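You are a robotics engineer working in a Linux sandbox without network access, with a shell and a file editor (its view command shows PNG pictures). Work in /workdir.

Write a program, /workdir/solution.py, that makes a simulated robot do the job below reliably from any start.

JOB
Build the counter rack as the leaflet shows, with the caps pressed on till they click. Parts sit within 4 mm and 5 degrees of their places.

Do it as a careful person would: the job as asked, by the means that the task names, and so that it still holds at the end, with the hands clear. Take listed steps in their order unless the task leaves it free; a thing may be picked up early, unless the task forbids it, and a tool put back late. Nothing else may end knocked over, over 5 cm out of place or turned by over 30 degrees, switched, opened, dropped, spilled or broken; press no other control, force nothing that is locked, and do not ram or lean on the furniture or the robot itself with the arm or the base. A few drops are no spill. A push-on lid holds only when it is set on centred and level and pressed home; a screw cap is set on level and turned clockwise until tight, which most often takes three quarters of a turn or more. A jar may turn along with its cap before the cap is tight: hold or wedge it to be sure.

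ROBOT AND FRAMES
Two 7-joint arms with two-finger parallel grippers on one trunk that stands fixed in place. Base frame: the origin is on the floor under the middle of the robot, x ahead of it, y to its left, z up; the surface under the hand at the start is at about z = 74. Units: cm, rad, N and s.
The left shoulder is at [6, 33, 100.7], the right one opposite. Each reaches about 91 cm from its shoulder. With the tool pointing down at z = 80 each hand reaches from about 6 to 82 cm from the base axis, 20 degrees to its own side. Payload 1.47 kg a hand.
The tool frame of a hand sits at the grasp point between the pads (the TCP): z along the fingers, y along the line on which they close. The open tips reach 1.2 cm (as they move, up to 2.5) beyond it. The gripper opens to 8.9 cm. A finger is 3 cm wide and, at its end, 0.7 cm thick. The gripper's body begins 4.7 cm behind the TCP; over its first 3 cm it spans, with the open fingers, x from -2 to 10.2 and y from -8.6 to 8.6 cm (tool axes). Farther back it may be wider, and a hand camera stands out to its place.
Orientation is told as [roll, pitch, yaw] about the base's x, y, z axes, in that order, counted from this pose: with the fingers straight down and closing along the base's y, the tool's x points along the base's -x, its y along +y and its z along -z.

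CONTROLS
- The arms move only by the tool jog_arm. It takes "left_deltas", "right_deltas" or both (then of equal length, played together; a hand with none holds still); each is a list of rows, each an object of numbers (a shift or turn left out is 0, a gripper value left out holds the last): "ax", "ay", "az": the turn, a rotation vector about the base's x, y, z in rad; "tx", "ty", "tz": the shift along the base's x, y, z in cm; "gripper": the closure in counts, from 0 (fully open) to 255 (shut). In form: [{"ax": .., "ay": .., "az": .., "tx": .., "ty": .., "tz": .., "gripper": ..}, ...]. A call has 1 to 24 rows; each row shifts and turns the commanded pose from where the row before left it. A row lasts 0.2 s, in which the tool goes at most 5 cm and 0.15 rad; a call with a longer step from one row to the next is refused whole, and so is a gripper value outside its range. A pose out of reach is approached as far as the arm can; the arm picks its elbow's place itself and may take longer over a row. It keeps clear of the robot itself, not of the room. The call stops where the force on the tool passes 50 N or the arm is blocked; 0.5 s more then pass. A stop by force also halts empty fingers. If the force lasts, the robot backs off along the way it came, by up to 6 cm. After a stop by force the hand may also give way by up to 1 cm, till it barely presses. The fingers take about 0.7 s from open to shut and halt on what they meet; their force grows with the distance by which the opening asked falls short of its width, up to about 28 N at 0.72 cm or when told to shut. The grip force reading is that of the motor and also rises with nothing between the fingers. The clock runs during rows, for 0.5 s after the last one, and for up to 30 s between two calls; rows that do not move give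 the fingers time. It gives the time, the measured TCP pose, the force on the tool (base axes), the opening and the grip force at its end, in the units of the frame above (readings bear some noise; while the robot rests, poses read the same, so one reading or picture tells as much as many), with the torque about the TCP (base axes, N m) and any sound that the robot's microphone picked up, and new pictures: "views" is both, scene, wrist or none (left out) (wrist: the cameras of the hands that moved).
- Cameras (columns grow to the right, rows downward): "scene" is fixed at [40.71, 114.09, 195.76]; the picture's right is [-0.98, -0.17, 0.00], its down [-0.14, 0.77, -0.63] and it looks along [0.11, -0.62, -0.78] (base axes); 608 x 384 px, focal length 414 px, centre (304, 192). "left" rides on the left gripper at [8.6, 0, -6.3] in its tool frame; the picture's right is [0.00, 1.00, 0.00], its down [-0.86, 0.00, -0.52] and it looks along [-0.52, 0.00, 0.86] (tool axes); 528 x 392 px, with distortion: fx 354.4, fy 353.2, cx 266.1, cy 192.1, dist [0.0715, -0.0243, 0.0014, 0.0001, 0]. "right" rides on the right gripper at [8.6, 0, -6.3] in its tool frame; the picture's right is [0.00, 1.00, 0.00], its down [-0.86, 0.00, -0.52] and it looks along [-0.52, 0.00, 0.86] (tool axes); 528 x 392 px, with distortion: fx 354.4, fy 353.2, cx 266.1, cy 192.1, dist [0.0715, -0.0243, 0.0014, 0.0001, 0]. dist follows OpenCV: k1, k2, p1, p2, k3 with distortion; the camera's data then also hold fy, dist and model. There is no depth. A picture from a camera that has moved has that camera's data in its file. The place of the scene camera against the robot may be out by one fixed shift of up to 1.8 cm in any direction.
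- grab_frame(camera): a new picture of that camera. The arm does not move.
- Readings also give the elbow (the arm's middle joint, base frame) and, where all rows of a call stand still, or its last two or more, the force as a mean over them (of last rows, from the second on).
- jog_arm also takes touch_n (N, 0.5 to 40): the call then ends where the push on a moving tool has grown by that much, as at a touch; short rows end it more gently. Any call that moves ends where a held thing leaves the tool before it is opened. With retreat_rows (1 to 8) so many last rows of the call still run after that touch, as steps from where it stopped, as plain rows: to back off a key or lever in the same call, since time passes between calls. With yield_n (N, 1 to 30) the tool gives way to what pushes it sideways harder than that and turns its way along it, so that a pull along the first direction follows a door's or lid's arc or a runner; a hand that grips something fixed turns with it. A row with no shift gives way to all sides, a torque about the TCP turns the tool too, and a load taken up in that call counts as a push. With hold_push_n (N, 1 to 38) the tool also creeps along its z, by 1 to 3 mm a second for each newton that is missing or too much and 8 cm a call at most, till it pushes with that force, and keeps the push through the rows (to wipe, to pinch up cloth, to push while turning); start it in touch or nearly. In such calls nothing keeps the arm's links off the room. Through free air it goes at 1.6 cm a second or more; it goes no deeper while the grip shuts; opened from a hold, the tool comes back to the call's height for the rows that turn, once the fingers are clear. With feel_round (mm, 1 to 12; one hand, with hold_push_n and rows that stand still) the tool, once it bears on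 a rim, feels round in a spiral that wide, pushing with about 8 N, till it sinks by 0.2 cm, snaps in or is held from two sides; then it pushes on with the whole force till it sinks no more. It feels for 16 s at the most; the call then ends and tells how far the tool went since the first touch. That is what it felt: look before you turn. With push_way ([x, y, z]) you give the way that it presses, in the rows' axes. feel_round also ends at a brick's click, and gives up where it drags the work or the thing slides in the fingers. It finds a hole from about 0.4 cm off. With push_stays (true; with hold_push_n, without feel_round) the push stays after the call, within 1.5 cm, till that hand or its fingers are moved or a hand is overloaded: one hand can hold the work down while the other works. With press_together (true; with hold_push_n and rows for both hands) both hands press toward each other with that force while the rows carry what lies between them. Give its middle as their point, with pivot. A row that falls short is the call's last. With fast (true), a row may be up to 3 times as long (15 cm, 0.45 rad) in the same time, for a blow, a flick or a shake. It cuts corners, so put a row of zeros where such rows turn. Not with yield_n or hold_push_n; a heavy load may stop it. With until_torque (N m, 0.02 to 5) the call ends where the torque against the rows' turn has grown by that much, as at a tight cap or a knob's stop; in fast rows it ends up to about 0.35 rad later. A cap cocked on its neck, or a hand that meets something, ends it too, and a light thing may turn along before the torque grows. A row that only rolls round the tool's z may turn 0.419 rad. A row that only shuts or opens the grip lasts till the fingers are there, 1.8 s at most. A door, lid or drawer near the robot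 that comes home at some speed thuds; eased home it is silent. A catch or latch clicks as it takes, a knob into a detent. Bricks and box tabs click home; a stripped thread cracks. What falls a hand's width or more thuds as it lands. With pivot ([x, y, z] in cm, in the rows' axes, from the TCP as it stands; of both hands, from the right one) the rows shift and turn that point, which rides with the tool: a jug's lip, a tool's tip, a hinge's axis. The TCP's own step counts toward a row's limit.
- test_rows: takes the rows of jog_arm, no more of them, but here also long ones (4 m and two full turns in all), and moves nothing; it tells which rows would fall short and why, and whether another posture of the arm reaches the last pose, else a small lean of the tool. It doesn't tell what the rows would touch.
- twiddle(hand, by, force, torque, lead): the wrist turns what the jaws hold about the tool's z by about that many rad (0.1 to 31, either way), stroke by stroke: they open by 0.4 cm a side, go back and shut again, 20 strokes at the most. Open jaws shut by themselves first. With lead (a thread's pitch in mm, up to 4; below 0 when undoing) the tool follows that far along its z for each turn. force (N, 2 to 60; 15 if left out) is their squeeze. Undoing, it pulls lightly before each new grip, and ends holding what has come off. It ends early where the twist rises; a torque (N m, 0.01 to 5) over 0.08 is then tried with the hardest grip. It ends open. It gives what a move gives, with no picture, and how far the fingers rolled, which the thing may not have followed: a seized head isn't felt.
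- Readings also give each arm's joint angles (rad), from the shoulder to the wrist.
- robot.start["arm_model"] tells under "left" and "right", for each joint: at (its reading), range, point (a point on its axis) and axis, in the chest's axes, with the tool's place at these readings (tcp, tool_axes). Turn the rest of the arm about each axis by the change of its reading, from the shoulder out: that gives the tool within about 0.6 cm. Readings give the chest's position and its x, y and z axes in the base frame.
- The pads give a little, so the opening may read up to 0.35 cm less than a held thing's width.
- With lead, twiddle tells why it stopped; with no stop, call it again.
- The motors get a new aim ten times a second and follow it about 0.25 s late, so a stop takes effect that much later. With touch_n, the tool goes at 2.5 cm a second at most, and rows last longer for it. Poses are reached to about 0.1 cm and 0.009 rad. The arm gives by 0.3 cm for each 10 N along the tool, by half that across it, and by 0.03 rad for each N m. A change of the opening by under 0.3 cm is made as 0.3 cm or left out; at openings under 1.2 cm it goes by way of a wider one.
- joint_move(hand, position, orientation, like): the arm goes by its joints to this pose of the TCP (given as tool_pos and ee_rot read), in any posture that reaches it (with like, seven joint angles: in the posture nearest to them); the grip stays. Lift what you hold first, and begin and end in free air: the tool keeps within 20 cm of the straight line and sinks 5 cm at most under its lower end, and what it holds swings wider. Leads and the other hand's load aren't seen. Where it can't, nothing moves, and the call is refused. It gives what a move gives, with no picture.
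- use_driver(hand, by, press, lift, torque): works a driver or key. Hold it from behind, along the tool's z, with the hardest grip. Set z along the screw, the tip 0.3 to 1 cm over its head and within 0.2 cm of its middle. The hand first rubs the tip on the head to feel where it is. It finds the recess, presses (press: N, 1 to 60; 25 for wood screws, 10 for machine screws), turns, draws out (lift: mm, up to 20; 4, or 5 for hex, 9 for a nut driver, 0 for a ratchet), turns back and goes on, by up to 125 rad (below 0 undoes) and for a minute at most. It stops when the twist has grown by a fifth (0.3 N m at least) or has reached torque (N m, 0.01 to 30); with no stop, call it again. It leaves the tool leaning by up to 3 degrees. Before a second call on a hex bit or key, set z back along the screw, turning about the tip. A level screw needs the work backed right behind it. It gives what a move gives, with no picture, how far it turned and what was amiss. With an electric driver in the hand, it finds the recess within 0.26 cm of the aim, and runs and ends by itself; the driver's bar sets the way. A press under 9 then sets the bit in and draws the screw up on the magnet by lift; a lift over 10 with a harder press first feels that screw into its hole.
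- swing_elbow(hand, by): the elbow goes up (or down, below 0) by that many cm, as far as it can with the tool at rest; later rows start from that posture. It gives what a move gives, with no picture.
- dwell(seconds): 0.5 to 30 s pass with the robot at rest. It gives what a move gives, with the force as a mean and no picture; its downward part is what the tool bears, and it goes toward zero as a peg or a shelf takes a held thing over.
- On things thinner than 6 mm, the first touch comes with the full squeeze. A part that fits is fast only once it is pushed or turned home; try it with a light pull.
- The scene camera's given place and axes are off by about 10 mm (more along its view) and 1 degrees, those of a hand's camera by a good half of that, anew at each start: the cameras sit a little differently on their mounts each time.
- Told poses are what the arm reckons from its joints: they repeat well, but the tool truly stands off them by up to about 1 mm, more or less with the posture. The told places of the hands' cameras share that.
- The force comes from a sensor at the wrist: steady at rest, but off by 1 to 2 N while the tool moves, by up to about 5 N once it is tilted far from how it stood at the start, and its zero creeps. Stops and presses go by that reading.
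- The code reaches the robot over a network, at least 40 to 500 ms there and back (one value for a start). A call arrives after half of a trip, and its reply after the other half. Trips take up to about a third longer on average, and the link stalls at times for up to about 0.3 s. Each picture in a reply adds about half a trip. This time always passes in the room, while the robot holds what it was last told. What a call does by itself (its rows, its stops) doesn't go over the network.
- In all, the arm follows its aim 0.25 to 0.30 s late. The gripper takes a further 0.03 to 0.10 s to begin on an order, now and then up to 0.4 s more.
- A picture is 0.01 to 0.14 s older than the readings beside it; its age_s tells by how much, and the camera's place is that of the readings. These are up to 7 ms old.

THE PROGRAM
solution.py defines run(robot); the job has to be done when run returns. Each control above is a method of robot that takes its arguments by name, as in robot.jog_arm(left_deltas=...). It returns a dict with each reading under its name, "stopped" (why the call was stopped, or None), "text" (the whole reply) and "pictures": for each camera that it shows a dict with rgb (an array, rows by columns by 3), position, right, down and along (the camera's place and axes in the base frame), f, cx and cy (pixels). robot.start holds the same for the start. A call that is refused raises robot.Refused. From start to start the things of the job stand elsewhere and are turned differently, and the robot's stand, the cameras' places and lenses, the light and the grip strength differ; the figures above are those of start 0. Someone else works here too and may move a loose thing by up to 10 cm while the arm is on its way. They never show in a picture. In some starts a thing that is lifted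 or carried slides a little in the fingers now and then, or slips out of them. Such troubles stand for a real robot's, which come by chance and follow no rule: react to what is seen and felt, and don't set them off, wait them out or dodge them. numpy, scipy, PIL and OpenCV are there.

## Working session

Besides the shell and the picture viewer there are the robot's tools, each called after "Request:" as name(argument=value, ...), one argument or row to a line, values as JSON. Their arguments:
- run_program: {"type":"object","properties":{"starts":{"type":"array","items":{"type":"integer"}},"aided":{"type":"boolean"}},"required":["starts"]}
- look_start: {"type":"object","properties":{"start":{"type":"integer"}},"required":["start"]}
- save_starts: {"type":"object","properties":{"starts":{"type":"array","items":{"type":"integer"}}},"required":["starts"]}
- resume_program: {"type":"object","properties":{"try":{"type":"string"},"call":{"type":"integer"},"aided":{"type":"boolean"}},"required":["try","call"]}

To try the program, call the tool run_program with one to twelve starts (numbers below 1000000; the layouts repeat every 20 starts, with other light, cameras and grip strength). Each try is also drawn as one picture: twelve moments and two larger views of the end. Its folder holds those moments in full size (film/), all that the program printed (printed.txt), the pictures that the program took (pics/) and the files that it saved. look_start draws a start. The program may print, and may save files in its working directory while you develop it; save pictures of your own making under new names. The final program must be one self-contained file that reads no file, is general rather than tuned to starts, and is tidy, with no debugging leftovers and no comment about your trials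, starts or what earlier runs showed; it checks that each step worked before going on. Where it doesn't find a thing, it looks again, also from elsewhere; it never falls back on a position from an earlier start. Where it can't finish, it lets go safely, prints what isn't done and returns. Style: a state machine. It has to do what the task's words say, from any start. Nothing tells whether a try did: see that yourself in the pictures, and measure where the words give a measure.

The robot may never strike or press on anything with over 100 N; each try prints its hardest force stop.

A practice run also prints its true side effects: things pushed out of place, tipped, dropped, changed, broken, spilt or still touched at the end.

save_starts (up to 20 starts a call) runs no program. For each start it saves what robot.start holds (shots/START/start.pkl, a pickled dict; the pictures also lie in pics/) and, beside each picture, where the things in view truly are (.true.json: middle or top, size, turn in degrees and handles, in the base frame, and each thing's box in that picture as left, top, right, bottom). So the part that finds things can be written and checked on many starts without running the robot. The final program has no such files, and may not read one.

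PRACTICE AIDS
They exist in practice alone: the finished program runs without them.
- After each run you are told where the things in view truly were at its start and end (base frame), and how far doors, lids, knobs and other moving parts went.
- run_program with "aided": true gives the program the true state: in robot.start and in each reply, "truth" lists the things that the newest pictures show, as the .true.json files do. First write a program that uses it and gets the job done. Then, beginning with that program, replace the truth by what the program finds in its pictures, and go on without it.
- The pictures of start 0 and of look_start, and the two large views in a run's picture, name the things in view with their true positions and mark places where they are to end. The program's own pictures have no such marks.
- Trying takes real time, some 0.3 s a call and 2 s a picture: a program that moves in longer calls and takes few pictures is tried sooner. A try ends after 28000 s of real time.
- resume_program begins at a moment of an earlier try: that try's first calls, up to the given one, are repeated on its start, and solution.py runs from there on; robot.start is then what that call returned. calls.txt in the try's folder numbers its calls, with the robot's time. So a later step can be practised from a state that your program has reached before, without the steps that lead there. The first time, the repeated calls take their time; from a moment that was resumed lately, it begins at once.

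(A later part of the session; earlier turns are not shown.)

```bash
cd /workdir && cat dev/src/20_kinematics.py dev/src/35_hand.py dev/src/40_camera.py dev/src/45_fit.py
```

```text
# --------------------------------------------------------------------------------------
# Arm kinematics
# --------------------------------------------------------------------------------------

def signed_angle(a, b, axis):
    return np.arctan2(dot(cross(a, b), axis), dot(a, b))


class Kinematics:
    """Forward and closed-form inverse kinematics of one arm, from the robot's own arm model."""

    def __init__(self, model, chest):
        self.zero = np.array(model["at"])
        self.low, self.high = np.array(model["range"]).T
        self.points = apply(chest, model["point"])
        self.axes = unit(np.array(model["axis"]) @ chest[:3, :3].T)
        tool_axes = Rotation.from_matrix(np.array(model["tool_axes"]).T).as_matrix()
        self.tool = chest @ pose(model["tcp"], tool_axes)
        self.skews = np.array([np.cross(np.eye(3), axis) for axis in self.axes])
        self.shoulder, elbow, wrist = self.points[[0, 3, 4]]
        self.upper, self.fore = norm(elbow - self.shoulder), norm(wrist - elbow)
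        self.upper_lean = signed_angle(elbow - self.shoulder, self.axes[2], self.axes[3])
        self.fore_lean = signed_angle(wrist - elbow, self.axes[4], self.axes[3])
        self.bend = np.sign(signed_angle(elbow - self.shoulder, wrist - elbow, self.axes[3]))
        self.wrist_in_tool = apply(inverse(self.tool), wrist)
        self.axes_in_tool = self.axes[5:] @ self.tool[:3, :3]
        self.offset = self.zero - self.angles_between(self.axes, self.tool[:3, 1])

    @staticmethod
    def angles_between(axes, closing):
        """Each joint's angle, up to a constant, from the axes on either side of it."""
        before = np.concatenate([np.broadcast_to(X, axes[..., :1, :].shape), axes[..., :-1, :]], -2)
        after = np.concatenate([axes[..., 1:, :], closing[..., None, :]], -2)
        return signed_angle(before, after, axes)

    def frames(self, joints):
        """Points on the seven axes, the axes and the tool pose for each row of joint angles."""
        change = np.atleast_2d(joints) - self.zero
        count = len(change)
        sines, versines = np.sin(change)[..., None, None], 1 - np.cos(change)[..., None, None]
        steps = np.eye(3) + sines * self.skews + versines * (self.skews @ self.skews)
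        points, axes = np.empty((count, 7, 3)), np.empty((count, 7, 3))
        rotation, point = np.broadcast_to(np.eye(3), (count, 3, 3)), self.points[0]
        links = np.diff(np.vstack([self.points, self.tool[:3, 3]]), axis=0)
        for k in range(7):
            rotation = rotation @ steps[:, k]
            points[:, k], axes[:, k] = point, rotation @ self.axes[k]
            point = point + rotation @ links[k]
        return points, axes, pose(point, rotation @ self.tool[:3, :3])

    def forward(self, joints):
        return self.frames(joints)[2][0]

    def solve(self, tools, samples=60, margin=0.12):
        """All postures for the tool poses, sampled over the last joint: (pose index, joints)."""
        tools = tools.reshape(-1, 4, 4)
        last = np.linspace(self.low[6] + margin, self.high[6] - margin, samples)
        back = turn(np.outer(self.zero[6] - last, self.axes_in_tool[1]))
        rotations = tools[:, :3, :3]
        spans = (np.einsum("nij,kj->nki", rotations, back @ self.wrist_in_tool)
                 + (tools[:, :3, 3] - self.shoulder)[:, None])
        lengths = norm(spans)
        index, sample = np.nonzero((lengths < self.upper + self.fore - 0.02) & (lengths > 15))
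        length = lengths[index, sample]
        line = spans[index, sample] / length[:, None]
        axis6 = np.einsum("nij,nj->ni", rotations[index], (back @ self.axes_in_tool[0])[sample])
        spread = self.upper ** 2 - self.fore ** 2
        upper = self.upper_lean - self.bend * np.arccos((length ** 2 + spread) / (2 * length * self.upper))
        fore = self.fore_lean + self.bend * np.arccos((length ** 2 - spread) / (2 * length * self.fore))
        along = dot(axis6, line)
        share = -along / (np.tan(fore) * np.sqrt(np.maximum(1 - along ** 2, 1e-9)))
        keep = np.tile(np.nonzero(np.abs(share) < 1)[0], 4)
        index, line, axis6, upper, fore, share = (v[keep] for v in (index, line, axis6, upper, fore, share))
        swivel, flip = np.repeat([[1, 1], [1, -1], [-1, 1], [-1, -1]], len(keep) // 4, 0).T
        across = unit(axis6 - along[keep, None] * line)
        side = share[:, None] * across + (swivel * np.sqrt(1 - share ** 2))[:, None] * cross(line, across)
        axes = np.empty((len(keep), 7, 3))
        axes[:, 0] = self.axes[0]
        axes[:, 2] = np.cos(upper)[:, None] * line + np.sin(upper)[:, None] * side
        axes[:, 1] = flip[:, None] * unit(cross(axes[:, 0], axes[:, 2]))
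        axes[:, 3] = cross(line, side)
        axes[:, 4] = np.cos(fore)[:, None] * line + np.sin(fore)[:, None] * side
        axes[:, 5] = axis6
        axes[:, 6] = rotations[index] @ self.axes_in_tool[1]
        middle = (self.low + self.high) / 2
        joints = middle + wrap(self.angles_between(axes, rotations[index, :, 1]) + self.offset - middle)
        good = self.slack(joints) > margin - 1e-3
        return index[good], joints[good]

    def slack(self, joints):
        """Distance to the nearest joint limit."""
        return np.minimum(joints - self.low, self.high - joints).min(-1)

    def jacobian(self, joints, reach=30.0):
        """Tool poses and Jacobians, with shifts counted in units of the given reach."""
        points, axes, tools = self.frames(joints)
        linear = cross(axes, tools[:, None, :3, 3] - points) / reach
        return tools, np.concatenate([linear, axes], -1).transpose(0, 2, 1)

    def follow(self, joints, tools, rounds=3, reach=30.0):
        """The nearest postures that reach the tool poses, and by how much each falls short."""
        joints = np.array(joints, float, ndmin=2)
        for k in range(rounds + 1):
            now, jacobian = self.jacobian(joints, reach)
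            shift, spin = difference(now, tools)
            error = np.concatenate([shift / reach, spin], -1)
            if k == rounds:
                return joints, norm(error) * reach
            transposed = jacobian.transpose(0, 2, 1)
            step = (transposed @ np.linalg.solve(jacobian @ transposed + 2e-4 * np.eye(6), error[..., None]))[..., 0]
            joints = joints + step / np.maximum(1, np.abs(step).max(-1, keepdims=True) / 0.4)
# --------------------------------------------------------------------------------------
# The hand, as boxes in the tool frame
# --------------------------------------------------------------------------------------

FULL_OPENING = 8.89
CAMERA = pose((8.6, 0, -6.3), np.stack([Y, cross(unit((-0.5175, 0, 0.8557)), Y), unit((-0.5175, 0, 0.8557))], 1))
PALM = np.array([span((-2.4, 2.8), 10.5, (-8.0, -4.6)), span((-3.8, 3.8), 10.5, (-18.0, -8.0)),
                 span((-5.9, -3.3), 3.6, (-13.2, -8.3)), span((7.3, 11.2), 2.8, (-10.9, -6.2)),
                 span((3.6, 7.6), 1.2, (-13.5, -9.3))])


def tip_reach(opening):
    """How far the finger tips stand beyond the grasp point."""
    return math.sqrt(5.5 ** 2 - (opening / 2 - 0.9) ** 2) - 3.0


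def finger_boxes(opening, widest=None):
    """Tips, fingers and knuckles, over the whole travel between two openings."""
    widest = opening if widest is None else widest
    inner, outer = opening / 2, widest / 2
    far, near = tip_reach(opening), tip_reach(widest)
    elbow = 0.65 * widest / FULL_OPENING
    pieces = [(2.0, 0.72, (near - 0.8, far)), (2.9, 0.72, (near - 1.5, far - 0.7)),
              (3.2, 1.45, (near - 4.2, far - 1.4)), (2.9, 2.7, (near - 5.6, far - 3.9)),
              (2.0, 5.2 - 1.3 * elbow, (near - 7.6 - 4.6 * elbow, far - 5.3))]
    return np.array([span(width, (s * inner, s * (outer + thick)), z) for width, thick, z in pieces for s in (-1, 1)])
# --------------------------------------------------------------------------------------
# Pictures
# --------------------------------------------------------------------------------------

def ramp(value, low, high):
    return np.clip((value - low) / (high - low), 0, 1)


def sample(image, pixels):
    """Bilinear look-up at pixel places given as rows by columns by 2."""
    return cv2.remap(image, np.asarray(pixels, np.float32), None, cv2.INTER_LINEAR, borderMode=cv2.BORDER_REPLICATE)


class Camera:
    """What has been learnt about one hand camera: its mounting error and how it shows the table."""

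    def __init__(self):
        self.error = pose()
        self.table_tone = np.array([0.14, 0.0, 4.9])

    def classify(self, rgb):
        """For each pixel, how much it looks green, blue, dark, light and wooden."""
        logs = np.log(cv2.GaussianBlur(rgb.astype(np.float32), (0, 0), 0.7) + 8)
        red, green, blue = cv2.split(logs)
        tone = cv2.merge([green - (red + blue) / 2, (blue - red) / 2, (red + green + blue) / 3])
        coarse = cv2.blur(tone, (5, 5))[::4, ::4].reshape(-1, 3)
        table = coarse[(coarse[:, 0] > 0.085) & (np.abs(coarse[:, 1]) < 0.16) & (coarse[:, 2] > 3.9)]
        if len(table) > 0.04 * len(coarse):
            self.table_tone = np.array([*np.median(table[:, :2], 0), np.percentile(table[:, 2], 55)])
        greenness, blueness, brightness = cv2.split(tone - self.table_tone.astype(np.float32))
        blue, wood = ramp(blueness, 0.12, 0.24), ramp(-blueness, 0.12, 0.22)
        green = (1 - blue - wood) * ramp(greenness / self.table_tone[0], -0.6, -0.3) * ramp(brightness, -1.0, -0.75)
        plain = 1 - blue - wood - green
        dark, light = plain * ramp(-brightness, 0.17, 0.37), plain * ramp(brightness, -0.52, -0.32)
        return [layer.astype(np.float32) for layer in (green, blue, dark, light, wood)]


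def pierces(start, ends, boxes):
    """Whether the lines from one start to the ends pass through any of the boxes."""
    rays = ends - start
    rays = np.where(np.abs(rays) < 1e-9, 1e-9, rays)[:, None]
    a, b = (boxes[:, :, 0] - start) / rays, (boxes[:, :, 1] - start) / rays
    enter, leave = np.minimum(a, b).max(2), np.maximum(a, b).min(2)
    return ((enter < leave) & (enter < 1) & (leave > 0)).any(1)


class Lens:
    """The geometry of a picture: where it was taken and how points project into it."""

    def __init__(self, told, focal, centre, distortion, size, camera, blockers=()):
        self.told, self.focal, self.centre, self.distortion, self.size = told, focal, centre, distortion, size
        self.camera, self.blockers, self.error = camera, list(blockers), pose()

    @property
    def frame(self):
        return self.told @ self.camera.error @ self.error

    def project(self, points):
        """Pixel places of points; points behind or far beside the camera land outside the picture."""
        local = apply(inverse(self.frame), points)
        depth = np.maximum(local[..., 2], 0.5)
        x, y = np.clip(local[..., 0] / depth, -3, 3), np.clip(local[..., 1] / depth, -3, 3)
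        k1, k2, p1, p2, k3 = self.distortion
        r2 = np.minimum(x * x + y * y, 1.2)
        gain = 1 + r2 * (k1 + r2 * (k2 + r2 * k3))
        pixels = np.stack([x * gain + 2 * p1 * x * y + p2 * (r2 + 2 * x * x),
                           y * gain + 2 * p2 * x * y + p1 * (r2 + 2 * y * y)], -1) * self.focal + self.centre
        return np.where(local[..., 2:] > 0.5, pixels, -5000.0)

    def holds(self, pixels, margin=2):
        return ((pixels > margin) & (pixels < self.size - 1 - margin)).all(-1)

    def unblocked(self, points, blockers=()):
        """Whether each point is in plain sight; a blocker is a frame with boxes in it."""
        eye = self.frame[:3, 3]
        free = np.ones(len(points), bool)
        if not len(points):
            return free
        middle = points.mean(0)
        ray, spread = middle - eye, norm(points - middle).max()
        for frame, boxes in [*self.blockers, *blockers]:
            low, high = boxes[:, :, 0].min(0), boxes[:, :, 1].max(0)
            offset = apply(frame, (low + high) / 2) - eye
            if norm(offset - np.clip(offset @ ray / (ray @ ray), 0, 1) * ray) < spread + norm(high - low) / 2:
                back = inverse(frame)
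                free[free] = ~pierces(apply(back, eye), apply(back, points[free]), boxes)
        return free


class View(Lens):
    """A picture with its colour classes."""

    def __init__(self, picture, camera, blockers=()):
        axes = np.stack([picture["right"], picture["down"], picture["along"]], 1)
        self.rgb = np.ascontiguousarray(np.asarray(picture["rgb"])[..., :3], np.float32)
        super().__init__(pose(picture["position"], Rotation.from_matrix(axes).as_matrix()),
                         np.array([picture["f"], picture.get("fy", picture["f"])]),
                         np.array([picture["cx"], picture["cy"]]) - 0.5,
                         np.array(picture.get("dist", np.zeros(5)), float),
                         np.array(self.rgb.shape[1::-1]), camera, blockers)
        self.classes = camera.classify(self.rgb)

    def cover(self, blockers):
        """Which pixels the boxes cover."""
        mask = np.zeros(self.rgb.shape[:2], np.uint8)
        for frame, boxes in blockers:
            for pixels in self.project(apply(frame, box_corners(boxes))):
                if pixels.min() > -4000:
                    cv2.fillConvexPoly(mask, cv2.convexHull(pixels.astype(np.int32)), 1)
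        return mask
# --------------------------------------------------------------------------------------
# Fitting a part's edges to pictures
# --------------------------------------------------------------------------------------

Trace = namedtuple("Trace", "index points slopes offsets weights outline")
Fit = namedtuple("Fit", "frame support count")

COLOUR_AXES = np.array([[0.33, 0.34, 0.33], [-1.0, 2.0, -1.0], [-0.6, 0.0, 0.6]], np.float32).T
PROFILE_STEP, SAMPLE_PIXELS = 0.5, 5.0
CANDIDATES = 4


def visible_edges(lens, shape, frame, blockers):
    """The edge samples that a camera sees: their numbers, places, outward ways and outline flags."""
    points = apply(frame, shape.points)
    rays = lens.frame[:3, 3] - points
    index = np.nonzero(shape.spacing * lens.focal[0] > SAMPLE_PIXELS * norm(rays))[0]
    points, normals, rays, printed = points[index], shape.normals[index] @ frame[:3, :3].T, unit(rays[index]), shape.printed[index]
    facing = dot(normals, rays[:, None])
    facing[printed] = facing[printed, :1] - 0.15
    seen = (facing.max(1) > 0.1) & lens.holds(lens.project(points), 4)
    index, points, normals, rays, facing = (column[seen] for column in (index, points, normals, rays, facing))
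    corner = normals.sum(1)
    free = lens.unblocked(points + 0.03 * corner, [(frame, shape.boxes), *blockers])
    outline = facing.min(1) < 0.0
    outward = unit(cross(cross(normals[:, 0], normals[:, 1]), rays))
    outward *= np.where(dot(outward, np.where(shape.printed[index, None], normals[:, 1], corner)) < 0, -1, 1)[:, None]
    bulge = np.where(outline[:, None], outward, corner / math.sqrt(2))
    points = points + shape.bevel * (bulge - corner)
    return index[free], points[free], outward[free], outline[free]


def trace(view, shape, frame, blockers, reach):
    """Looks across each visible edge of the model for edges in the picture, up to reach pixels off."""
    index, points, outward, outline = visible_edges(view, shape, frame, blockers)
    if not len(index):
        return None
    pixels = view.project(points)
    gradients = (view.project(points[:, None] + 0.01 * np.eye(3)) - pixels[:, None]) / 0.01
    along = unit(np.einsum("ni,nij->nj", shape.tangents[index] @ frame[:3, :3].T, gradients))
    across = along[:, ::-1] * (1, -1)
    slopes = np.einsum("nij,nj->ni", gradients, across)
    sign = np.where(dot(slopes, outward) < 0, -1, 1)[:, None]
    across, slopes = across * sign, slopes * sign

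    steps = np.arange(-reach - 2, reach + 2.01, PROFILE_STEP)
    line = pixels[:, None] + steps[:, None] * across[:, None]
    profile = sum(sample(view.rgb, line + shift * along[:, None]) for shift in (-1.6, -0.5, 0.5, 1.6)) / 4 @ COLOUR_AXES
    profile[..., 1:] = cv2.blur(np.ascontiguousarray(profile[..., 1:]), (3, 1)) * 0.6
    change = norm(profile[:, 4:] + profile[:, 3:-1] - profile[:, 1:-3] - profile[:, :-4])
    level = profile[:, 2:-2, 0] + 25
    before, peak, after = change[:, :-2], change[:, 1:-1], change[:, 2:]
    contrast = np.where((peak > before) & (peak >= after) & view.holds(line[:, 3:-3], 1), peak / level[:, 1:-1], 0)
    best = np.argsort(-contrast, 1)[:, :CANDIDATES]
    before, peak, after, contrast = (np.take_along_axis(v, best, 1) for v in (before, peak, after, contrast))
    offsets = steps[3:-3][best] + PROFILE_STEP * np.clip((after - before) / (4 * peak - 2 * (before + after) + 1e-6), -1, 1)

    own = view.classes[shape.colour]
    inner, outer = (sample(own, pixels[:, None] + (offsets + side)[..., None] * across[:, None]) for side in (-1.6, 1.8))
    likeness = np.where(outline[:, None], (0.15 + 0.85 * inner) * (1 - 0.35 * outer), 0.08 + 0.62 * inner * outer)
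    brightening = np.take_along_axis(profile[:, 5:-1, 0] - profile[:, 1:-5, 0], best, 1) > 0
    likeness = np.where(shape.printed[index, None], brightening * ramp(contrast, 0.1, 0.3), likeness)
    weights = contrast ** 2 / (contrast ** 2 + 0.11 ** 2) * likeness
    return Trace(index, points, slopes, offsets, weights, outline)


def motion_slopes(found, centre):
    """Pixels of edge shift for each unit of shift of the part and of turn about the centre."""
    return np.hstack([found.slopes, cross(found.points - centre, found.slopes)])


def associate(offsets, weights, predicted, blur):
    """Soft choice among the picture's edges: for each sample its weight, aim and degree of match."""
    match = weights * np.exp(-0.5 * ((offsets - predicted[..., None]) / blur) ** 2)
    total = match.sum(-1)
    return total / (total + 0.12), (match * offsets).sum(-1) / (total + 1e-12), match.max(-1)


def moved(frame, step, centre):
    return shifted(turned(frame, step[3:], centre), step[:3])


def on_table(shift, spin):
    """The ways in which a thing that rests on a level surface can be off."""
    return np.diag([shift, shift, 0, 0, 0, spin])[:, [0, 1, 5]]


def any_way(shift, spin):
    return np.diag([shift] * 3 + [spin] * 3)


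def fit_pose(views, shape, frame, freedom, blockers=(), reaches=(8, 3), centre=None, starts=24):
    """Moves the model onto the pictures' edges.

    The columns of freedom are the ways in which the pose may be off, each as long as is to be
    expected. The result tells how well the edges match and how many of them are in sight.
    """
    centre = apply(frame, shape.middle) if centre is None else centre
    random = np.random.default_rng(0)
    size = freedom.shape[1]
    state, result = np.zeros(size), Fit(frame, 0.0, 0)
    for number, reach in enumerate(reaches):
        now = moved(frame, freedom @ state, centre)
        found = [t for t in (trace(view, shape, now, blockers, reach) for view in views) if t]
        if sum(len(t.index) for t in found) < 8:
            return Fit(now, 0.0, 0)
        slopes = np.vstack([motion_slopes(t, centre + (freedom @ state)[:3]) for t in found]) @ freedom
        offsets, weights = np.vstack([t.offsets for t in found]), np.vstack([t.weights for t in found])
        telling = np.concatenate([np.where(t.outline | shape.printed[t.index], 1.0, 0.2) for t in found])
        products = (slopes[:, :, None] * slopes[:, None]).reshape(len(slopes), -1)
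        steps = random.normal(size=(starts if number == 0 else max(1, starts // 4), size))
        steps *= np.minimum(1, 0.5 * reach / (np.abs(steps @ slopes.T).mean(1, keepdims=True) + 1e-9))
        steps[0] = 0
        for blur in np.geomspace(max(0.3 * reach, 0.9), 0.7, 9 if reach > 3 else 5):
            share, aim, _ = associate(offsets, weights, steps @ slopes.T, blur)
            share /= (1.5 * blur) ** 2
            information = (share @ products).reshape(-1, size, size) + np.eye(size)
            steps = np.linalg.solve(information, ((share * aim) @ slopes - state)[..., None])[..., 0]
        match = associate(offsets, weights, steps @ slopes.T, 0.8)[2]
        best = np.argmax(match.sum(1) - 0.4 * dot(steps + state, steps + state))
        state = state + steps[best]
        result = Fit(moved(frame, freedom @ state, centre), match[best] @ telling / telling.sum(), telling.sum())
    return result


Unknown = namedtuple("Unknown", "parts freedom centre")


def adjust(views, unknowns, scenery, reaches, wobble=0.05, mounting=0.0):
    """Refines the poses of several parts together with the pictures' own small errors.

    Each unknown moves its parts as one. With mounting above zero, the cameras' mountings are refined too.
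    """
    cameras = list(dict.fromkeys(view.camera for view in views))
    freedoms = ([any_way(mounting, 0.024 * mounting)] * len(cameras) + [any_way(wobble, 0.024 * wobble)] * len(views)
                + [unknown.freedom for unknown in unknowns])
    ends = np.cumsum([freedom.shape[1] for freedom in freedoms])
    columns = np.split(np.arange(ends[-1]), ends[:-1])
    first_view, first_unknown = len(cameras), len(cameras) + len(views)
    parts = list(dict.fromkeys(part for unknown in unknowns for part in unknown.parts))
    everything = list(dict.fromkeys([*parts, *scenery]))
    state = np.zeros(ends[-1])
    for reach in reaches:
        blocks = []
        for (number, view), part in itertools.product(enumerate(views, first_view), parts):
            found = trace(view, part.shape, part.frame, [other.blocker for other in everything if other is not part], reach)
            if found:
                eye = -motion_slopes(found, view.frame[:3, 3]) @ np.kron(np.eye(2), view.frame[:3, :3])
                motions = {cameras.index(view.camera): eye, number: eye}
                motions.update((k, motion_slopes(found, unknown.centre))
                               for k, unknown in enumerate(unknowns, first_unknown) if part in unknown.parts)
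                blocks.append((np.concatenate([columns[k] for k in motions]),
                               np.hstack([motion @ freedoms[k] for k, motion in motions.items()]), found))
        step = np.zeros_like(state)
        for blur in np.geomspace(max(0.4 * reach, 0.9), 0.7, 7):
            information, pull = np.eye(len(state)), -state
            for used, slopes, found in blocks:
                share, aim, _ = associate(found.offsets, found.weights, slopes @ step[used], blur)
                weighted = slopes.T * share / (1.5 * blur) ** 2
                information[np.ix_(used, used)] += weighted @ slopes
                pull[used] += weighted @ aim
            step = np.linalg.solve(information, pull)
        state = state + step
        changes = [freedom @ step[used] for freedom, used in zip(freedoms, columns)]
        for owner, change in zip([*cameras, *views], changes):
            owner.error = owner.error @ pose(change[:3], turn(change[3:]))
        for unknown, change in zip(unknowns, changes[first_unknown:]):
            for part in unknown.parts:
                part.frame = moved(part.frame, change, unknown.centre)


def calibrate(views, parts, scenery, reaches):
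    """Refines the cameras' mountings on parts that rest on the table."""
    adjust(views, [Unknown([part], on_table(1.0, 0.1), part.centre) for part in parts], scenery, reaches, mounting=0.5)
```

```bash
cd /workdir && cat dev/src/50_collision.py dev/src/52_detect.py dev/src/55_motion.py
```

```text
# --------------------------------------------------------------------------------------
# Distances between the robot and the things round it
# --------------------------------------------------------------------------------------

FAR = 4.0
Solid = namedtuple("Solid", "centres axes halves")


def solid(frame, boxes):
    """Boxes given in a frame, as centres, axes and half sizes in the parent frame."""
    return Solid(apply(frame, boxes.mean(2)), np.broadcast_to(frame[:3, :3], (len(boxes), 3, 3)),
                 np.diff(boxes)[..., 0] / 2)


def merged(solids):
    return Solid(*(np.concatenate(column) for column in zip(solid(pose(), np.zeros((0, 3, 2))), *solids)))


def grown(boxes, margin):
    return boxes + (-margin, margin)


def point_gaps(points, things):
    """Distance from each point to each box."""
    local = points @ things.axes.transpose(1, 0, 2).reshape(3, -1) - np.einsum("mi,mij->mj", things.centres, things.axes).ravel()
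    return norm(np.maximum(np.abs(local) - things.halves.ravel(), 0).reshape(len(points), len(things.halves), 3))


def near(things, points, reach):
    """The boxes that may come within reach of the points."""
    extent = np.einsum("mij,mj->mi", np.abs(things.axes), things.halves) + reach
    keep = ((things.centres + extent > points.min(0)) & (things.centres - extent < points.max(0))).all(1)
    return Solid(*(column[keep] for column in things))


def box_gaps(a, b):
    """Separation of boxes, pair by pair, along the best of their fifteen axes."""
    relative = a.axes.transpose(0, 2, 1) @ b.axes
    size = np.abs(relative)
    offset = np.einsum("nij,ni->nj", a.axes, b.centres - a.centres)
    gap = np.maximum((np.abs(offset) - a.halves - np.einsum("nij,nj->ni", size, b.halves)).max(1),
                     (np.abs(np.einsum("nij,ni->nj", relative, offset)) - b.halves
                      - np.einsum("nij,ni->nj", size, a.halves)).max(1))
    one, two = [1, 2, 0], [2, 0, 1]
    apart = (np.abs(offset[:, two, None] * relative[:, one] - offset[:, one, None] * relative[:, two])
             - a.halves[:, one, None] * size[:, two] - a.halves[:, two, None] * size[:, one]
             - b.halves[:, None, one] * size[:, :, two] - b.halves[:, None, two] * size[:, :, one])
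    length = np.sqrt(np.maximum(1 - size ** 2, 1e-9))
    return np.maximum(gap, np.where(length > 0.02, apart / length, -FAR).max((1, 2)))


def table_gaps(frames, body):
    """For each frame, how high over the table it carries the body's lowest corner."""
    depth = dot(np.abs(np.einsum("nj,bjk->nbk", frames[:, 2, :3], body.axes)), body.halves)
    return (frames[:, 2, :3] @ body.centres.T - depth).min(1) + frames[:, 2, 3] - TABLE


def body_gaps(frames, body, things):
    """For each frame, the least distance from the body's boxes, carried by it, to the things."""
    if len(frames) > 200 or not len(frames):
        return np.concatenate([np.zeros(0), *(body_gaps(frames[k:k + 200], body, things) for k in range(0, len(frames), 200))])
    centres = np.einsum("nij,bj->nbi", frames[:, :3, :3], body.centres) + frames[:, None, :3, 3]
    gaps, radii = np.full(len(frames), FAR), norm(body.halves)
    things = near(things, centres.reshape(-1, 3), radii.max() + FAR)
    if len(things.centres):
        rough = point_gaps(centres.reshape(-1, 3), things).reshape(len(frames), len(radii), -1)
        limit = np.minimum(gaps, (rough - body.halves.min(1)[:, None]).min((1, 2)))
        n, b, m = np.nonzero(rough - radii[:, None] < np.maximum(limit, 0)[:, None, None])
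        own = Solid(centres[n, b], frames[n, :3, :3] @ body.axes[b], body.halves[b])
        np.minimum.at(gaps, n, box_gaps(own, Solid(*(column[m] for column in things))))
    return gaps


def hand_boxes(opening, widest=None):
    return np.vstack([grown(PALM, 0.25), finger_boxes(opening, widest)])


def hand_solid(opening, widest=None):
    return solid(pose(), hand_boxes(opening, widest))


LINK_RADII = np.array([10.0, 7.5, 7.0, 7.0, 7.0, 7.0, 7.0, 6.3, 5.5, 5.0, 4.6, 4.8, 5.0, 5.2, 4.4, 4.4, 4.6, 5.2])
MOVING_BALLS, FORE_BALLS, BODY_BALLS = slice(2, None), slice(9, None), slice(0, 12)


def link_balls(points, axes, tools):
    """Centres of balls that enclose the arm from the shoulder to the gripper's flange."""
    shoulder, elbow, wrist, hinge = points[:, 0], points[:, 3], points[:, 4], axes[:, 5]
    upper = axes[:, 2] * dot(axes[:, 2], elbow - shoulder)[:, None]
    fore = axes[:, 4] * dot(axes[:, 4], wrist - elbow)[:, None]
    tcp, approach = tools[:, :3, 3], tools[:, :3, 2]
    return np.stack([shoulder, shoulder + 0.3 * upper, shoulder + 0.55 * upper, shoulder + 0.8 * upper,
                     elbow + 4 * axes[:, 3], elbow - 4 * axes[:, 3], (elbow + wrist) / 2 - 0.41 * fore,
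                     wrist - 0.72 * fore, wrist - 0.56 * fore, wrist - 0.41 * fore - 2 * hinge,
                     wrist - 0.28 * fore - 5 * hinge, wrist - 0.14 * fore - 7 * hinge, wrist - 7 * hinge, wrist,
                     tcp - 18 * approach, tcp - 22 * approach, tcp - 26.5 * approach,
                     (wrist + tcp - 23.5 * approach) / 2], 1)


class Space:
    """The room as one arm meets it: the table, the things, the trunk and the other arm."""

    ARM_MARGIN = 0.7

    def __init__(self, kinematics, things, balls, radii):
        self.kinematics, self.things, self.balls, self.radii = kinematics, things, balls, radii

    def hand_gaps(self, tools, body):
        return np.minimum(body_gaps(tools, body, self.things), table_gaps(tools, body))

    def arm_gaps(self, joints, body):
        """Least distance of the arm from everything, and of the hand and its load from the robot."""
        gaps = [self.batch_gaps(joints[k:k + 200], body) for k in range(0, len(joints), 200)]
        return np.concatenate([np.zeros(0), *gaps])

    def batch_gaps(self, joints, body):
        points, axes, tools = self.kinematics.frames(joints)
        centres = link_balls(points, axes, tools)
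        moving, radii = centres[:, MOVING_BALLS], LINK_RADII[MOVING_BALLS] + self.ARM_MARGIN
        gaps = np.minimum(FAR, (moving[..., 2] - radii).min(1) - TABLE)
        things = near(self.things, moving.reshape(-1, 3), radii.max() + FAR)
        if len(things.centres):
            apart = point_gaps(moving.reshape(-1, 3), things).min(1).reshape(len(tools), -1)
            gaps = np.minimum(gaps, (apart - radii).min(1))
        apart = cdist(moving.reshape(-1, 3), self.balls) - self.radii
        gaps = np.minimum(gaps, (apart.min(1).reshape(len(tools), -1) - radii).min(1))
        folded = norm(centres[:, FORE_BALLS, None] - centres[:, None, :2]) - LINK_RADII[:2]
        gaps = np.minimum(gaps, (folded.min(2) - LINK_RADII[FORE_BALLS]).min(1))
        others = np.concatenate([np.broadcast_to(self.balls, (len(tools),) + self.balls.shape), centres[:, BODY_BALLS]], 1)
        local = (others - tools[:, None, :3, 3]) @ tools[:, :3, :3]
        reach = np.r_[self.radii, LINK_RADII[BODY_BALLS]]
        posture, ball = np.nonzero(norm(local) - reach < (norm(body.centres) + norm(body.halves)).max() + FAR)
        np.minimum.at(gaps, posture, point_gaps(local[posture, ball], body).min(1) - reach[ball])
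        return gaps

    def gaps(self, joints, body):
        return np.minimum(self.arm_gaps(joints, body), self.hand_gaps(self.kinematics.frames(joints)[2], body))
# --------------------------------------------------------------------------------------
# Finding the parts in a set of pictures
# --------------------------------------------------------------------------------------

WHOLE_TABLE = np.array([(26.0, 100.0), (-82.0, 82.0)])
GOOD_SUPPORT, NEW_SUPPORT = 0.32, 0.4


class Chart:
    """The pictures laid over one another on level planes: what lies in a plane agrees in all."""

    SCALE, BORDER = 3, 72

    def __init__(self, views, tall=()):
        self.views, self.origin, self.layers = views, WHOLE_TABLE[:, 0], {}
        self.cells = (np.diff(WHOLE_TABLE)[:, 0] // 2).astype(int) + 1
        self.size = self.cells * 2 * self.SCALE
        self.sources = []
        for view in views:
            clear = 1 - cv2.dilate(view.cover([*view.blockers, *(part.blocker for part in tall)]), np.ones((5, 5)))
            clear[[0, -1]] = clear[:, [0, -1]] = 0
            tones = cv2.GaussianBlur(view.rgb @ COLOUR_AXES, (0, 0), 0.8)
            self.sources.append((cv2.merge([*cv2.split(tones), clear.astype(np.float32)]), cv2.merge(view.classes[1:])))

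    def place(self, cell):
        return self.origin + (np.asarray(cell) + 0.5) / self.SCALE

    def layer(self, height):
        """Maps of the colour classes, and of the edges by the cosine and sine of twice their way."""
        if height not in self.layers:
            axes = [start + 2 * np.arange(-1, count + 1) + 1 for start, count in zip(self.origin, self.cells)]
            grid, rim = np.stack(np.meshgrid(*axes, [height], indexing="ij"), -1)[:, :, 0], 2 * self.SCALE
            total, weight = np.zeros((*self.size, 6), np.float32), np.zeros((*self.size, 1), np.float32)
            for view, (tones, classes) in zip(self.views, self.sources):
                pixels = cv2.resize(view.project(grid).astype(np.float32), None, fx=rim, fy=rim)[rim:-rim, rim:-rim]
                flat = sample(tones, pixels)
                clear = cv2.erode(np.ascontiguousarray(flat[..., 3]), np.ones((3, 3)))[..., None]
                gx, gy = (cv2.Sobel(flat, -1, k, 1 - k)[..., :3] / (4 * flat[..., :1] + 100) for k in (0, 1))
                xx, yy, xy = dot(gx, gx), dot(gy, gy), dot(gx, gy)
                edges = cv2.merge([xx - yy, 2 * xy]) / (xx + yy + 0.07 ** 2)[..., None]
                total[..., :4] += sample(classes, pixels) * clear
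                total[..., 4:] += edges * clear
                weight += clear
            maps = (total / (weight + 0.2)).transpose(2, 0, 1)
            self.layers[height] = np.pad(maps, ((0, 0), (self.BORDER,) * 2, (self.BORDER,) * 2))
        return self.layers[height]

    def probes(self, shape, rest):
        """Where to look for the shape's colour, for other colours and for its level edges."""
        coarse = np.isinf(shape.spacing) & ~shape.printed
        points, normals = apply(rest, shape.points[coarse]), shape.normals[coarse] @ rest[:3, :3].T
        upper = normals[..., 2].min(1) > -0.9
        points, normals = points[upper], normals[upper]
        outward = unit((normals * (np.abs(normals[..., 2:]) < 0.9) * (1, 1, 0)).sum(1))
        outer = ~shape.contains(apply(inverse(rest), points + 1.2 * outward - 0.2 * Z)) & (dot(outward, points - rest[:3, 3]) > 0)
        chosen = np.random.default_rng(0).permutation(np.nonzero(outer)[0])[:40]
        points, outward, level = points[chosen], outward[chosen], normals[chosen, :, 2].max(1) > 0.9
        low = np.round(points[:, 2] * 2) / 2
        heights = np.where(points[:, 2] < TABLE + 7, low, 3 * np.round(points[:, 2] / 3))
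        return points, outward, level, heights

    def guesses(self, shape, rest):
        """Scores and frames for the shape, lying as in rest but shifted and turned on the level."""
        points, outward, level, heights = self.probes(shape, rest)
        layers = [self.layer(height) for height in heights]
        period = math.pi if shape is BAR else 2 * math.pi / len(shape.symmetry)
        step = np.clip(0.55 / norm(points[:, :2]).max(), 3 * DEG, 15 * DEG)
        best, best_yaw = np.zeros(self.size, np.float32), np.zeros(self.size, np.float32)
        for yaw in np.arange(0, period, step):
            rotation, score = turn(yaw * Z), np.zeros(self.size, np.float32)
            for point, way, edge, maps in zip(points @ rotation.T, outward @ rotation.T, level, layers):
                terms = [(shape.colour - 1, -0.5, 1.0), (shape.colour - 1, 1.1, -0.6)]
                if edge:
                    terms += [(4, 0.0, way[0] ** 2 - way[1] ** 2), (5, 0.0, 2 * way[0] * way[1])]
                for channel, offset, weight in terms:
                    x, y = (self.BORDER + round(self.SCALE * (point[k] + offset * way[k])) for k in (0, 1))
                    cv2.scaleAdd(maps[channel, x:x + self.size[0], y:y + self.size[1]], weight / len(points), score, score)
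            best_yaw[score > best] = yaw
            np.maximum(best, score, out=best)
        peaks = np.argwhere((best >= cv2.dilate(best, np.ones((7, 7)))) & (best > 0.45))
        return [(best[x, y], pose((*self.place((x, y)), 0), turn(best_yaw[x, y] * Z)) @ rest) for x, y in peaks]


def overlaps(shape, frame, parts, depth=0.5):
    """Whether the shape would reach into the table or into a part; a thing may stand in the holder."""
    others = merged([solid(*part.blocker) for part in parts if part.shape is not HOLDER])
    body = solid(pose(), shape.hull)
    return min(body_gaps(frame[None], body, others)[0], table_gaps(frame[None], body)[0]) < -depth


def levelled(shape, frame):
    """The frame, turned about the shape's middle until its steepest axis is upright."""
    steepest = frame[:3, np.argmax(np.abs(frame[2, :3]))]
    lean = cross(steepest * np.sign(steepest[2]), Z)
    return turned(frame, unit(lean) * math.asin(min(1, norm(lean))), apply(frame, shape.middle))


def settled(views, shape, fit, blockers):
    """The fit, or one that rests squarely on the table if that suits the pictures as well."""
    rest = shape.resting(levelled(shape, fit.frame), TABLE)
    if norm(apply(rest, shape.corners) - apply(fit.frame, shape.corners)).max() > 1.5:
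        return fit
    resting = fit_pose(views, shape, rest, on_table(0.5, 0.05), blockers, (5, 2))
    sunk = apply(fit.frame, shape.corners)[:, 2].min() < TABLE + 0.3
    return resting if resting.support > (0.8 if sunk else 0.97) * fit.support else fit


def evidence(fit):
    return (fit.support - 0.25) * math.sqrt(fit.count)


def best_fit(views, shape, frames, freedom, blockers, reaches=(7, 3, 2), centre=None, trust=1.0):
    """The best of the fits that begin at each of the frames; the first one's evidence counts trust times."""
    if len(frames) > 3:
        fits = [fit_pose(views, shape, frame, freedom, blockers, reaches[:1], centre) for frame in frames[1:]]
        frames = [frames[0], *(fit.frame for fit in sorted(fits, key=evidence)[-3:])]
    first, *others = (fit_pose(views, shape, frame, freedom, blockers, reaches, centre) for frame in frames)
    return max([first, *(fit for fit in others if evidence(fit) > trust * evidence(first))], key=evidence)


def turned_over(shape, frame):
    """The frame, and those in which the shape lies in the same spot with another side up."""
    bottom = apply(frame, shape.corners)[:, 2].min()
    return [shape.resting(frame @ alike, bottom) for alike in shape.alike]


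def usual_guesses(chart, shape):
    """Frames at which the shape may stand on the table as it was laid out, each with its variants."""
    rest = shape.resting(pose(rotation=LEAFLET_LEAN if shape is LEAFLET else np.eye(3)), TABLE)
    spins = pose(rotation=turn(np.outer(np.arange(0, 360, 30 if shape is UPRIGHT else 360) * DEG, Z)))
    return [(score, frame @ spins) for score, frame in chart.guesses(shape, rest)]


def fallen_guesses(chart, shape, heights):
    """Frames at which the shape may have come to lie, on any side and on top of other things."""
    template, rotation = (BAR, turn(X * math.pi / 2)) if shape is UPRIGHT else (shape, np.eye(3))
    rest = pose(-rotation @ shape.middle, rotation)
    return [(score, turned_over(shape, frame)) for height in heights
            for score, frame in chart.guesses(template, template.resting(rest, height))]


def is_double(views, shape, frame, parts):
    """Whether the pictures show a known part of the same kind where the shape would be."""
    twins = [(part.frame, grown(shape.hull, 0.5)) for part in parts if part.shape is shape]
    axis = np.argmax(np.diff(shape.bounds))
    points = apply(frame, shape.middle + np.outer(np.linspace(-0.4, 0.4, 5), np.diff(shape.bounds)[axis] * np.eye(3)[axis]))
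    hits = [~view.unblocked(1.3 * points - 0.3 * view.frame[:3, 3], twins) & view.unblocked(points)
            for view in views if view.holds(view.project(points)).all()]
    return bool(hits) and np.mean(hits) > 0.7


def examine(views, shape, frames, freedom, others):
    """The best fit from these frames; one that does not agree with the other parts has no support."""
    blockers = [part.blocker for part in others]
    fit = fit_pose(views, shape, frames[0], freedom, blockers, (7,))
    if fit.support > 0.5 * GOOD_SUPPORT:
        fit = best_fit(views, shape, frames, freedom, blockers)
    if fit.support > 0.8 * GOOD_SUPPORT:
        fit = best_fit(views, shape, turned_over(shape, fit.frame), freedom, blockers, (5, 3, 2), trust=1.02)
        fit = settled(views, shape, fit, blockers)
        if evidence(fit) < 1.6 or overlaps(shape, fit.frame, others) or is_double(views, shape, fit.frame, others):
            return fit._replace(support=0.8 * GOOD_SUPPORT)
    return fit


def confirm(views, shape, guesses, known, freedom, least):
    """Fits the likeliest guesses and yields the parts that the pictures bear out, till too many have failed."""
    others, patience = list(known), 2.0
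    for _, frames in sorted(guesses, key=lambda guess: -guess[0]):
        frames = [frame for frame in frames if not overlaps(shape, frame, others, 0.9)]
        if frames and not is_double(views, shape, frames[0], others):
            fit = examine(views, shape, frames, freedom, others)
            if fit.support > least:
                others.append(Part(shape, fit.frame))
                yield others[-1]
            elif (patience := patience - 0.04 - fit.support) < 0:
                return


def find(chart, shape, wanted, known, hints=(), shelves=()):
    """Up to so many parts of the shape besides the known ones; hints are frames at which one may be."""
    found = []

    def search(guesses, freedom, least):
        found.extend(itertools.islice(confirm(chart.views, shape, guesses, [*known, *found], freedom, least), wanted - len(found)))

    search([(0, [frame]) for frame in hints], any_way(0.8, 0.08), NEW_SUPPORT)
    if len(found) < wanted:
        search(usual_guesses(chart, shape), np.diag([0.6, 0.6, 0.3, 0.004, 0.004, 0.15]), GOOD_SUPPORT)
    if len(found) < wanted and len(shape.alike) > 1:
        search(fallen_guesses(chart, shape, [*TABLE + np.arange(4.0), *shelves]), any_way(0.7, 0.08), NEW_SUPPORT)
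    return found
# --------------------------------------------------------------------------------------
# Postures and paths
# --------------------------------------------------------------------------------------

LEVERS = np.array([70.0, 70.0, 50.0, 50.0, 32.0, 32.0, 14.0])
JOINT_COSTS = np.array([0.35, 0.35, 0.3, 0.2, 0.25, 0.2, 0.12])
Reach = namedtuple("Reach", "costs joints")


def discomfort(kinematics, joints):
    """Cost of a posture: a low elbow, a stretched arm or a joint near its limit."""
    points = kinematics.frames(joints)[0]
    stretch = norm(points[:, 4] - points[:, 0]) - kinematics.upper - kinematics.fore
    return (0.04 * (kinematics.upper + points[:, 0, 2] - points[:, 3, 2]) + 1.2 * ramp(stretch, -3.0, 0.0)
            + 1.5 * (1 - ramp(kinematics.slack(joints), 0.1, 0.5)) + 0.3 * ramp(np.abs(joints[:, [0, 2]]), 1.5, 3.0).sum(1))


def best_of_each(index, costs, count):
    """Positions of the cheapest few entries for each value of the index."""
    order = np.lexsort((costs, index))
    order = order[np.isfinite(costs[order])]
    rank = np.arange(len(order)) - np.searchsorted(index[order], index[order])
    return order[rank < count]


def reach_along(space, paths, body, present, wanted=None, anchor=-1):
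    """For each path of tool poses, its cost and the posture to begin it in.

    The postures are sought at one pose of the path, the anchor, and followed to both of its ends.
    """
    kinematics, anchor = space.kinematics, anchor % paths.shape[1]
    wanted = np.arange(len(paths)) if wanted is None else np.nonzero(wanted)[0]
    result = Reach(np.full(len(paths), np.inf), np.zeros((len(paths), 7)))
    index, joints = kinematics.solve(paths[wanted, anchor], 48)
    if not len(index):
        return result
    index, costs = wanted[index], discomfort(kinematics, joints) + np.abs(joints - present) @ JOINT_COSTS
    keep = best_of_each(index, costs + 1.5 * np.random.default_rng(0).random(len(costs)), 10)
    index, joints, costs = index[keep], joints[keep], costs[keep]
    gaps = space.arm_gaps(joints, body)
    keep = best_of_each(index, np.where(gaps > 0.3, costs - 0.3 * gaps, np.inf), 3)
    index, joints, costs, gaps = index[keep], joints[keep], costs[keep], gaps[keep]
    if not len(index):
        return result
    for steps in (range(anchor + 1, paths.shape[1]), range(anchor - 1, -1, -1)):
        now = joints
        for step in steps:
            before, (now, short) = now, kinematics.follow(now, paths[index, step], 4)
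            failed = (short > 0.05) | (kinematics.slack(now) < 0.1) | (np.abs(now - before).max(1) > 0.9)
            gaps = np.where(failed, -FAR, np.minimum(gaps, space.arm_gaps(now, body)))
    costs = np.where(gaps > 0.3, costs + 0.3 * (FAR - gaps), np.inf)
    keep = best_of_each(index, costs, 1)
    result.costs[index[keep]], result.joints[index[keep]] = costs[keep], now[keep]
    return result


def postures_between(a, b, spacing=2.5):
    return np.linspace(a, b, int(norm((b - a) * LEVERS) / spacing) + 2)


def find_path(space, body, start, goal, clearance, limits):
    """Postures that lead from start to goal by straight moves of the joints, or None.

    The path keeps its clearance, except near an end that has less. The limits are the least x and
    the greatest distance to either side that the hand may have.
    """
    kinematics, ends, random = space.kinematics, np.array([start, goal]), np.random.default_rng(1)

    def room(joints):
        x, y = kinematics.frames(joints)[2][:, :2, 3].T
        return np.min([space.gaps(joints, body), x - limits[0], limits[1] - np.abs(y)], 0)

    at_ends = room(ends)

    def clear(joints):
        allowed = at_ends - 0.3 + 0.08 * cdist(joints * LEVERS, ends * LEVERS)
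        return room(joints) >= np.minimum(clearance, allowed.min(1))

    def edge_clear(a, b):
        joints = postures_between(a, b)
        return clear(joints[::5]).all() and clear(joints).all()

    if edge_clear(start, goal):
        return [goal]
    nodes, known = ends, {(0, 1): False}
    for spread in (0.05, 0.25, 0.5, 0.9):
        line = start + np.clip(random.uniform(-0.3, 1.3, (60, 1)), 0, 1) * (goal - start)
        lifts = random.uniform(0, 1, (60, 1)) * random.uniform((-12, -8, 4), (4, 8, 24), (60, 3))
        fresh = kinematics.follow(line, shifted(kinematics.frames(line)[2], lifts))[0] + random.normal(0, spread, (60, 7))
        fresh = np.clip(fresh, kinematics.low + 0.15, kinematics.high - 0.15)
        nodes = np.vstack([nodes, fresh[clear(fresh)]])
        weights = cdist(nodes * LEVERS, nodes * LEVERS) + 25.0
        for (a, b), free in known.items():
            weights[a, b] = weights[b, a] = weights[a, b] if free else np.inf
        for _ in range(70):
            lengths, previous = dijkstra(weights, indices=1, return_predecessors=True)
            if not np.isfinite(lengths[0]):
                break
            route = [0]
            while route[-1] != 1:
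                route.append(previous[route[-1]])
            for a, b in itertools.pairwise(route):
                edge = (min(a, b), max(a, b))
                if edge not in known:
                    known[edge] = edge_clear(nodes[a], nodes[b])
                if not known[edge]:
                    weights[a, b] = weights[b, a] = np.inf
                    break
            else:
                return list(nodes[route[1:]])
    return None


def short_moves(kinematics, start, goal, longest):
    """The straight move of the joints, cut into pieces that each keep the tool near its own line."""
    places = kinematics.frames(np.linspace(start, goal, 15))[2][:, :3, 3]
    astray = norm(places - np.linspace(places[0], places[-1], 15)).max()
    sink = min(places[0, 2], places[-1, 2]) - places[:, 2].min()
    if astray < 12 and sink < 3 and np.abs(goal - start).max() < longest:
        return [goal]
    middle = (start + goal) / 2
    return short_moves(kinematics, start, middle, longest) + short_moves(kinematics, middle, goal, longest)
```

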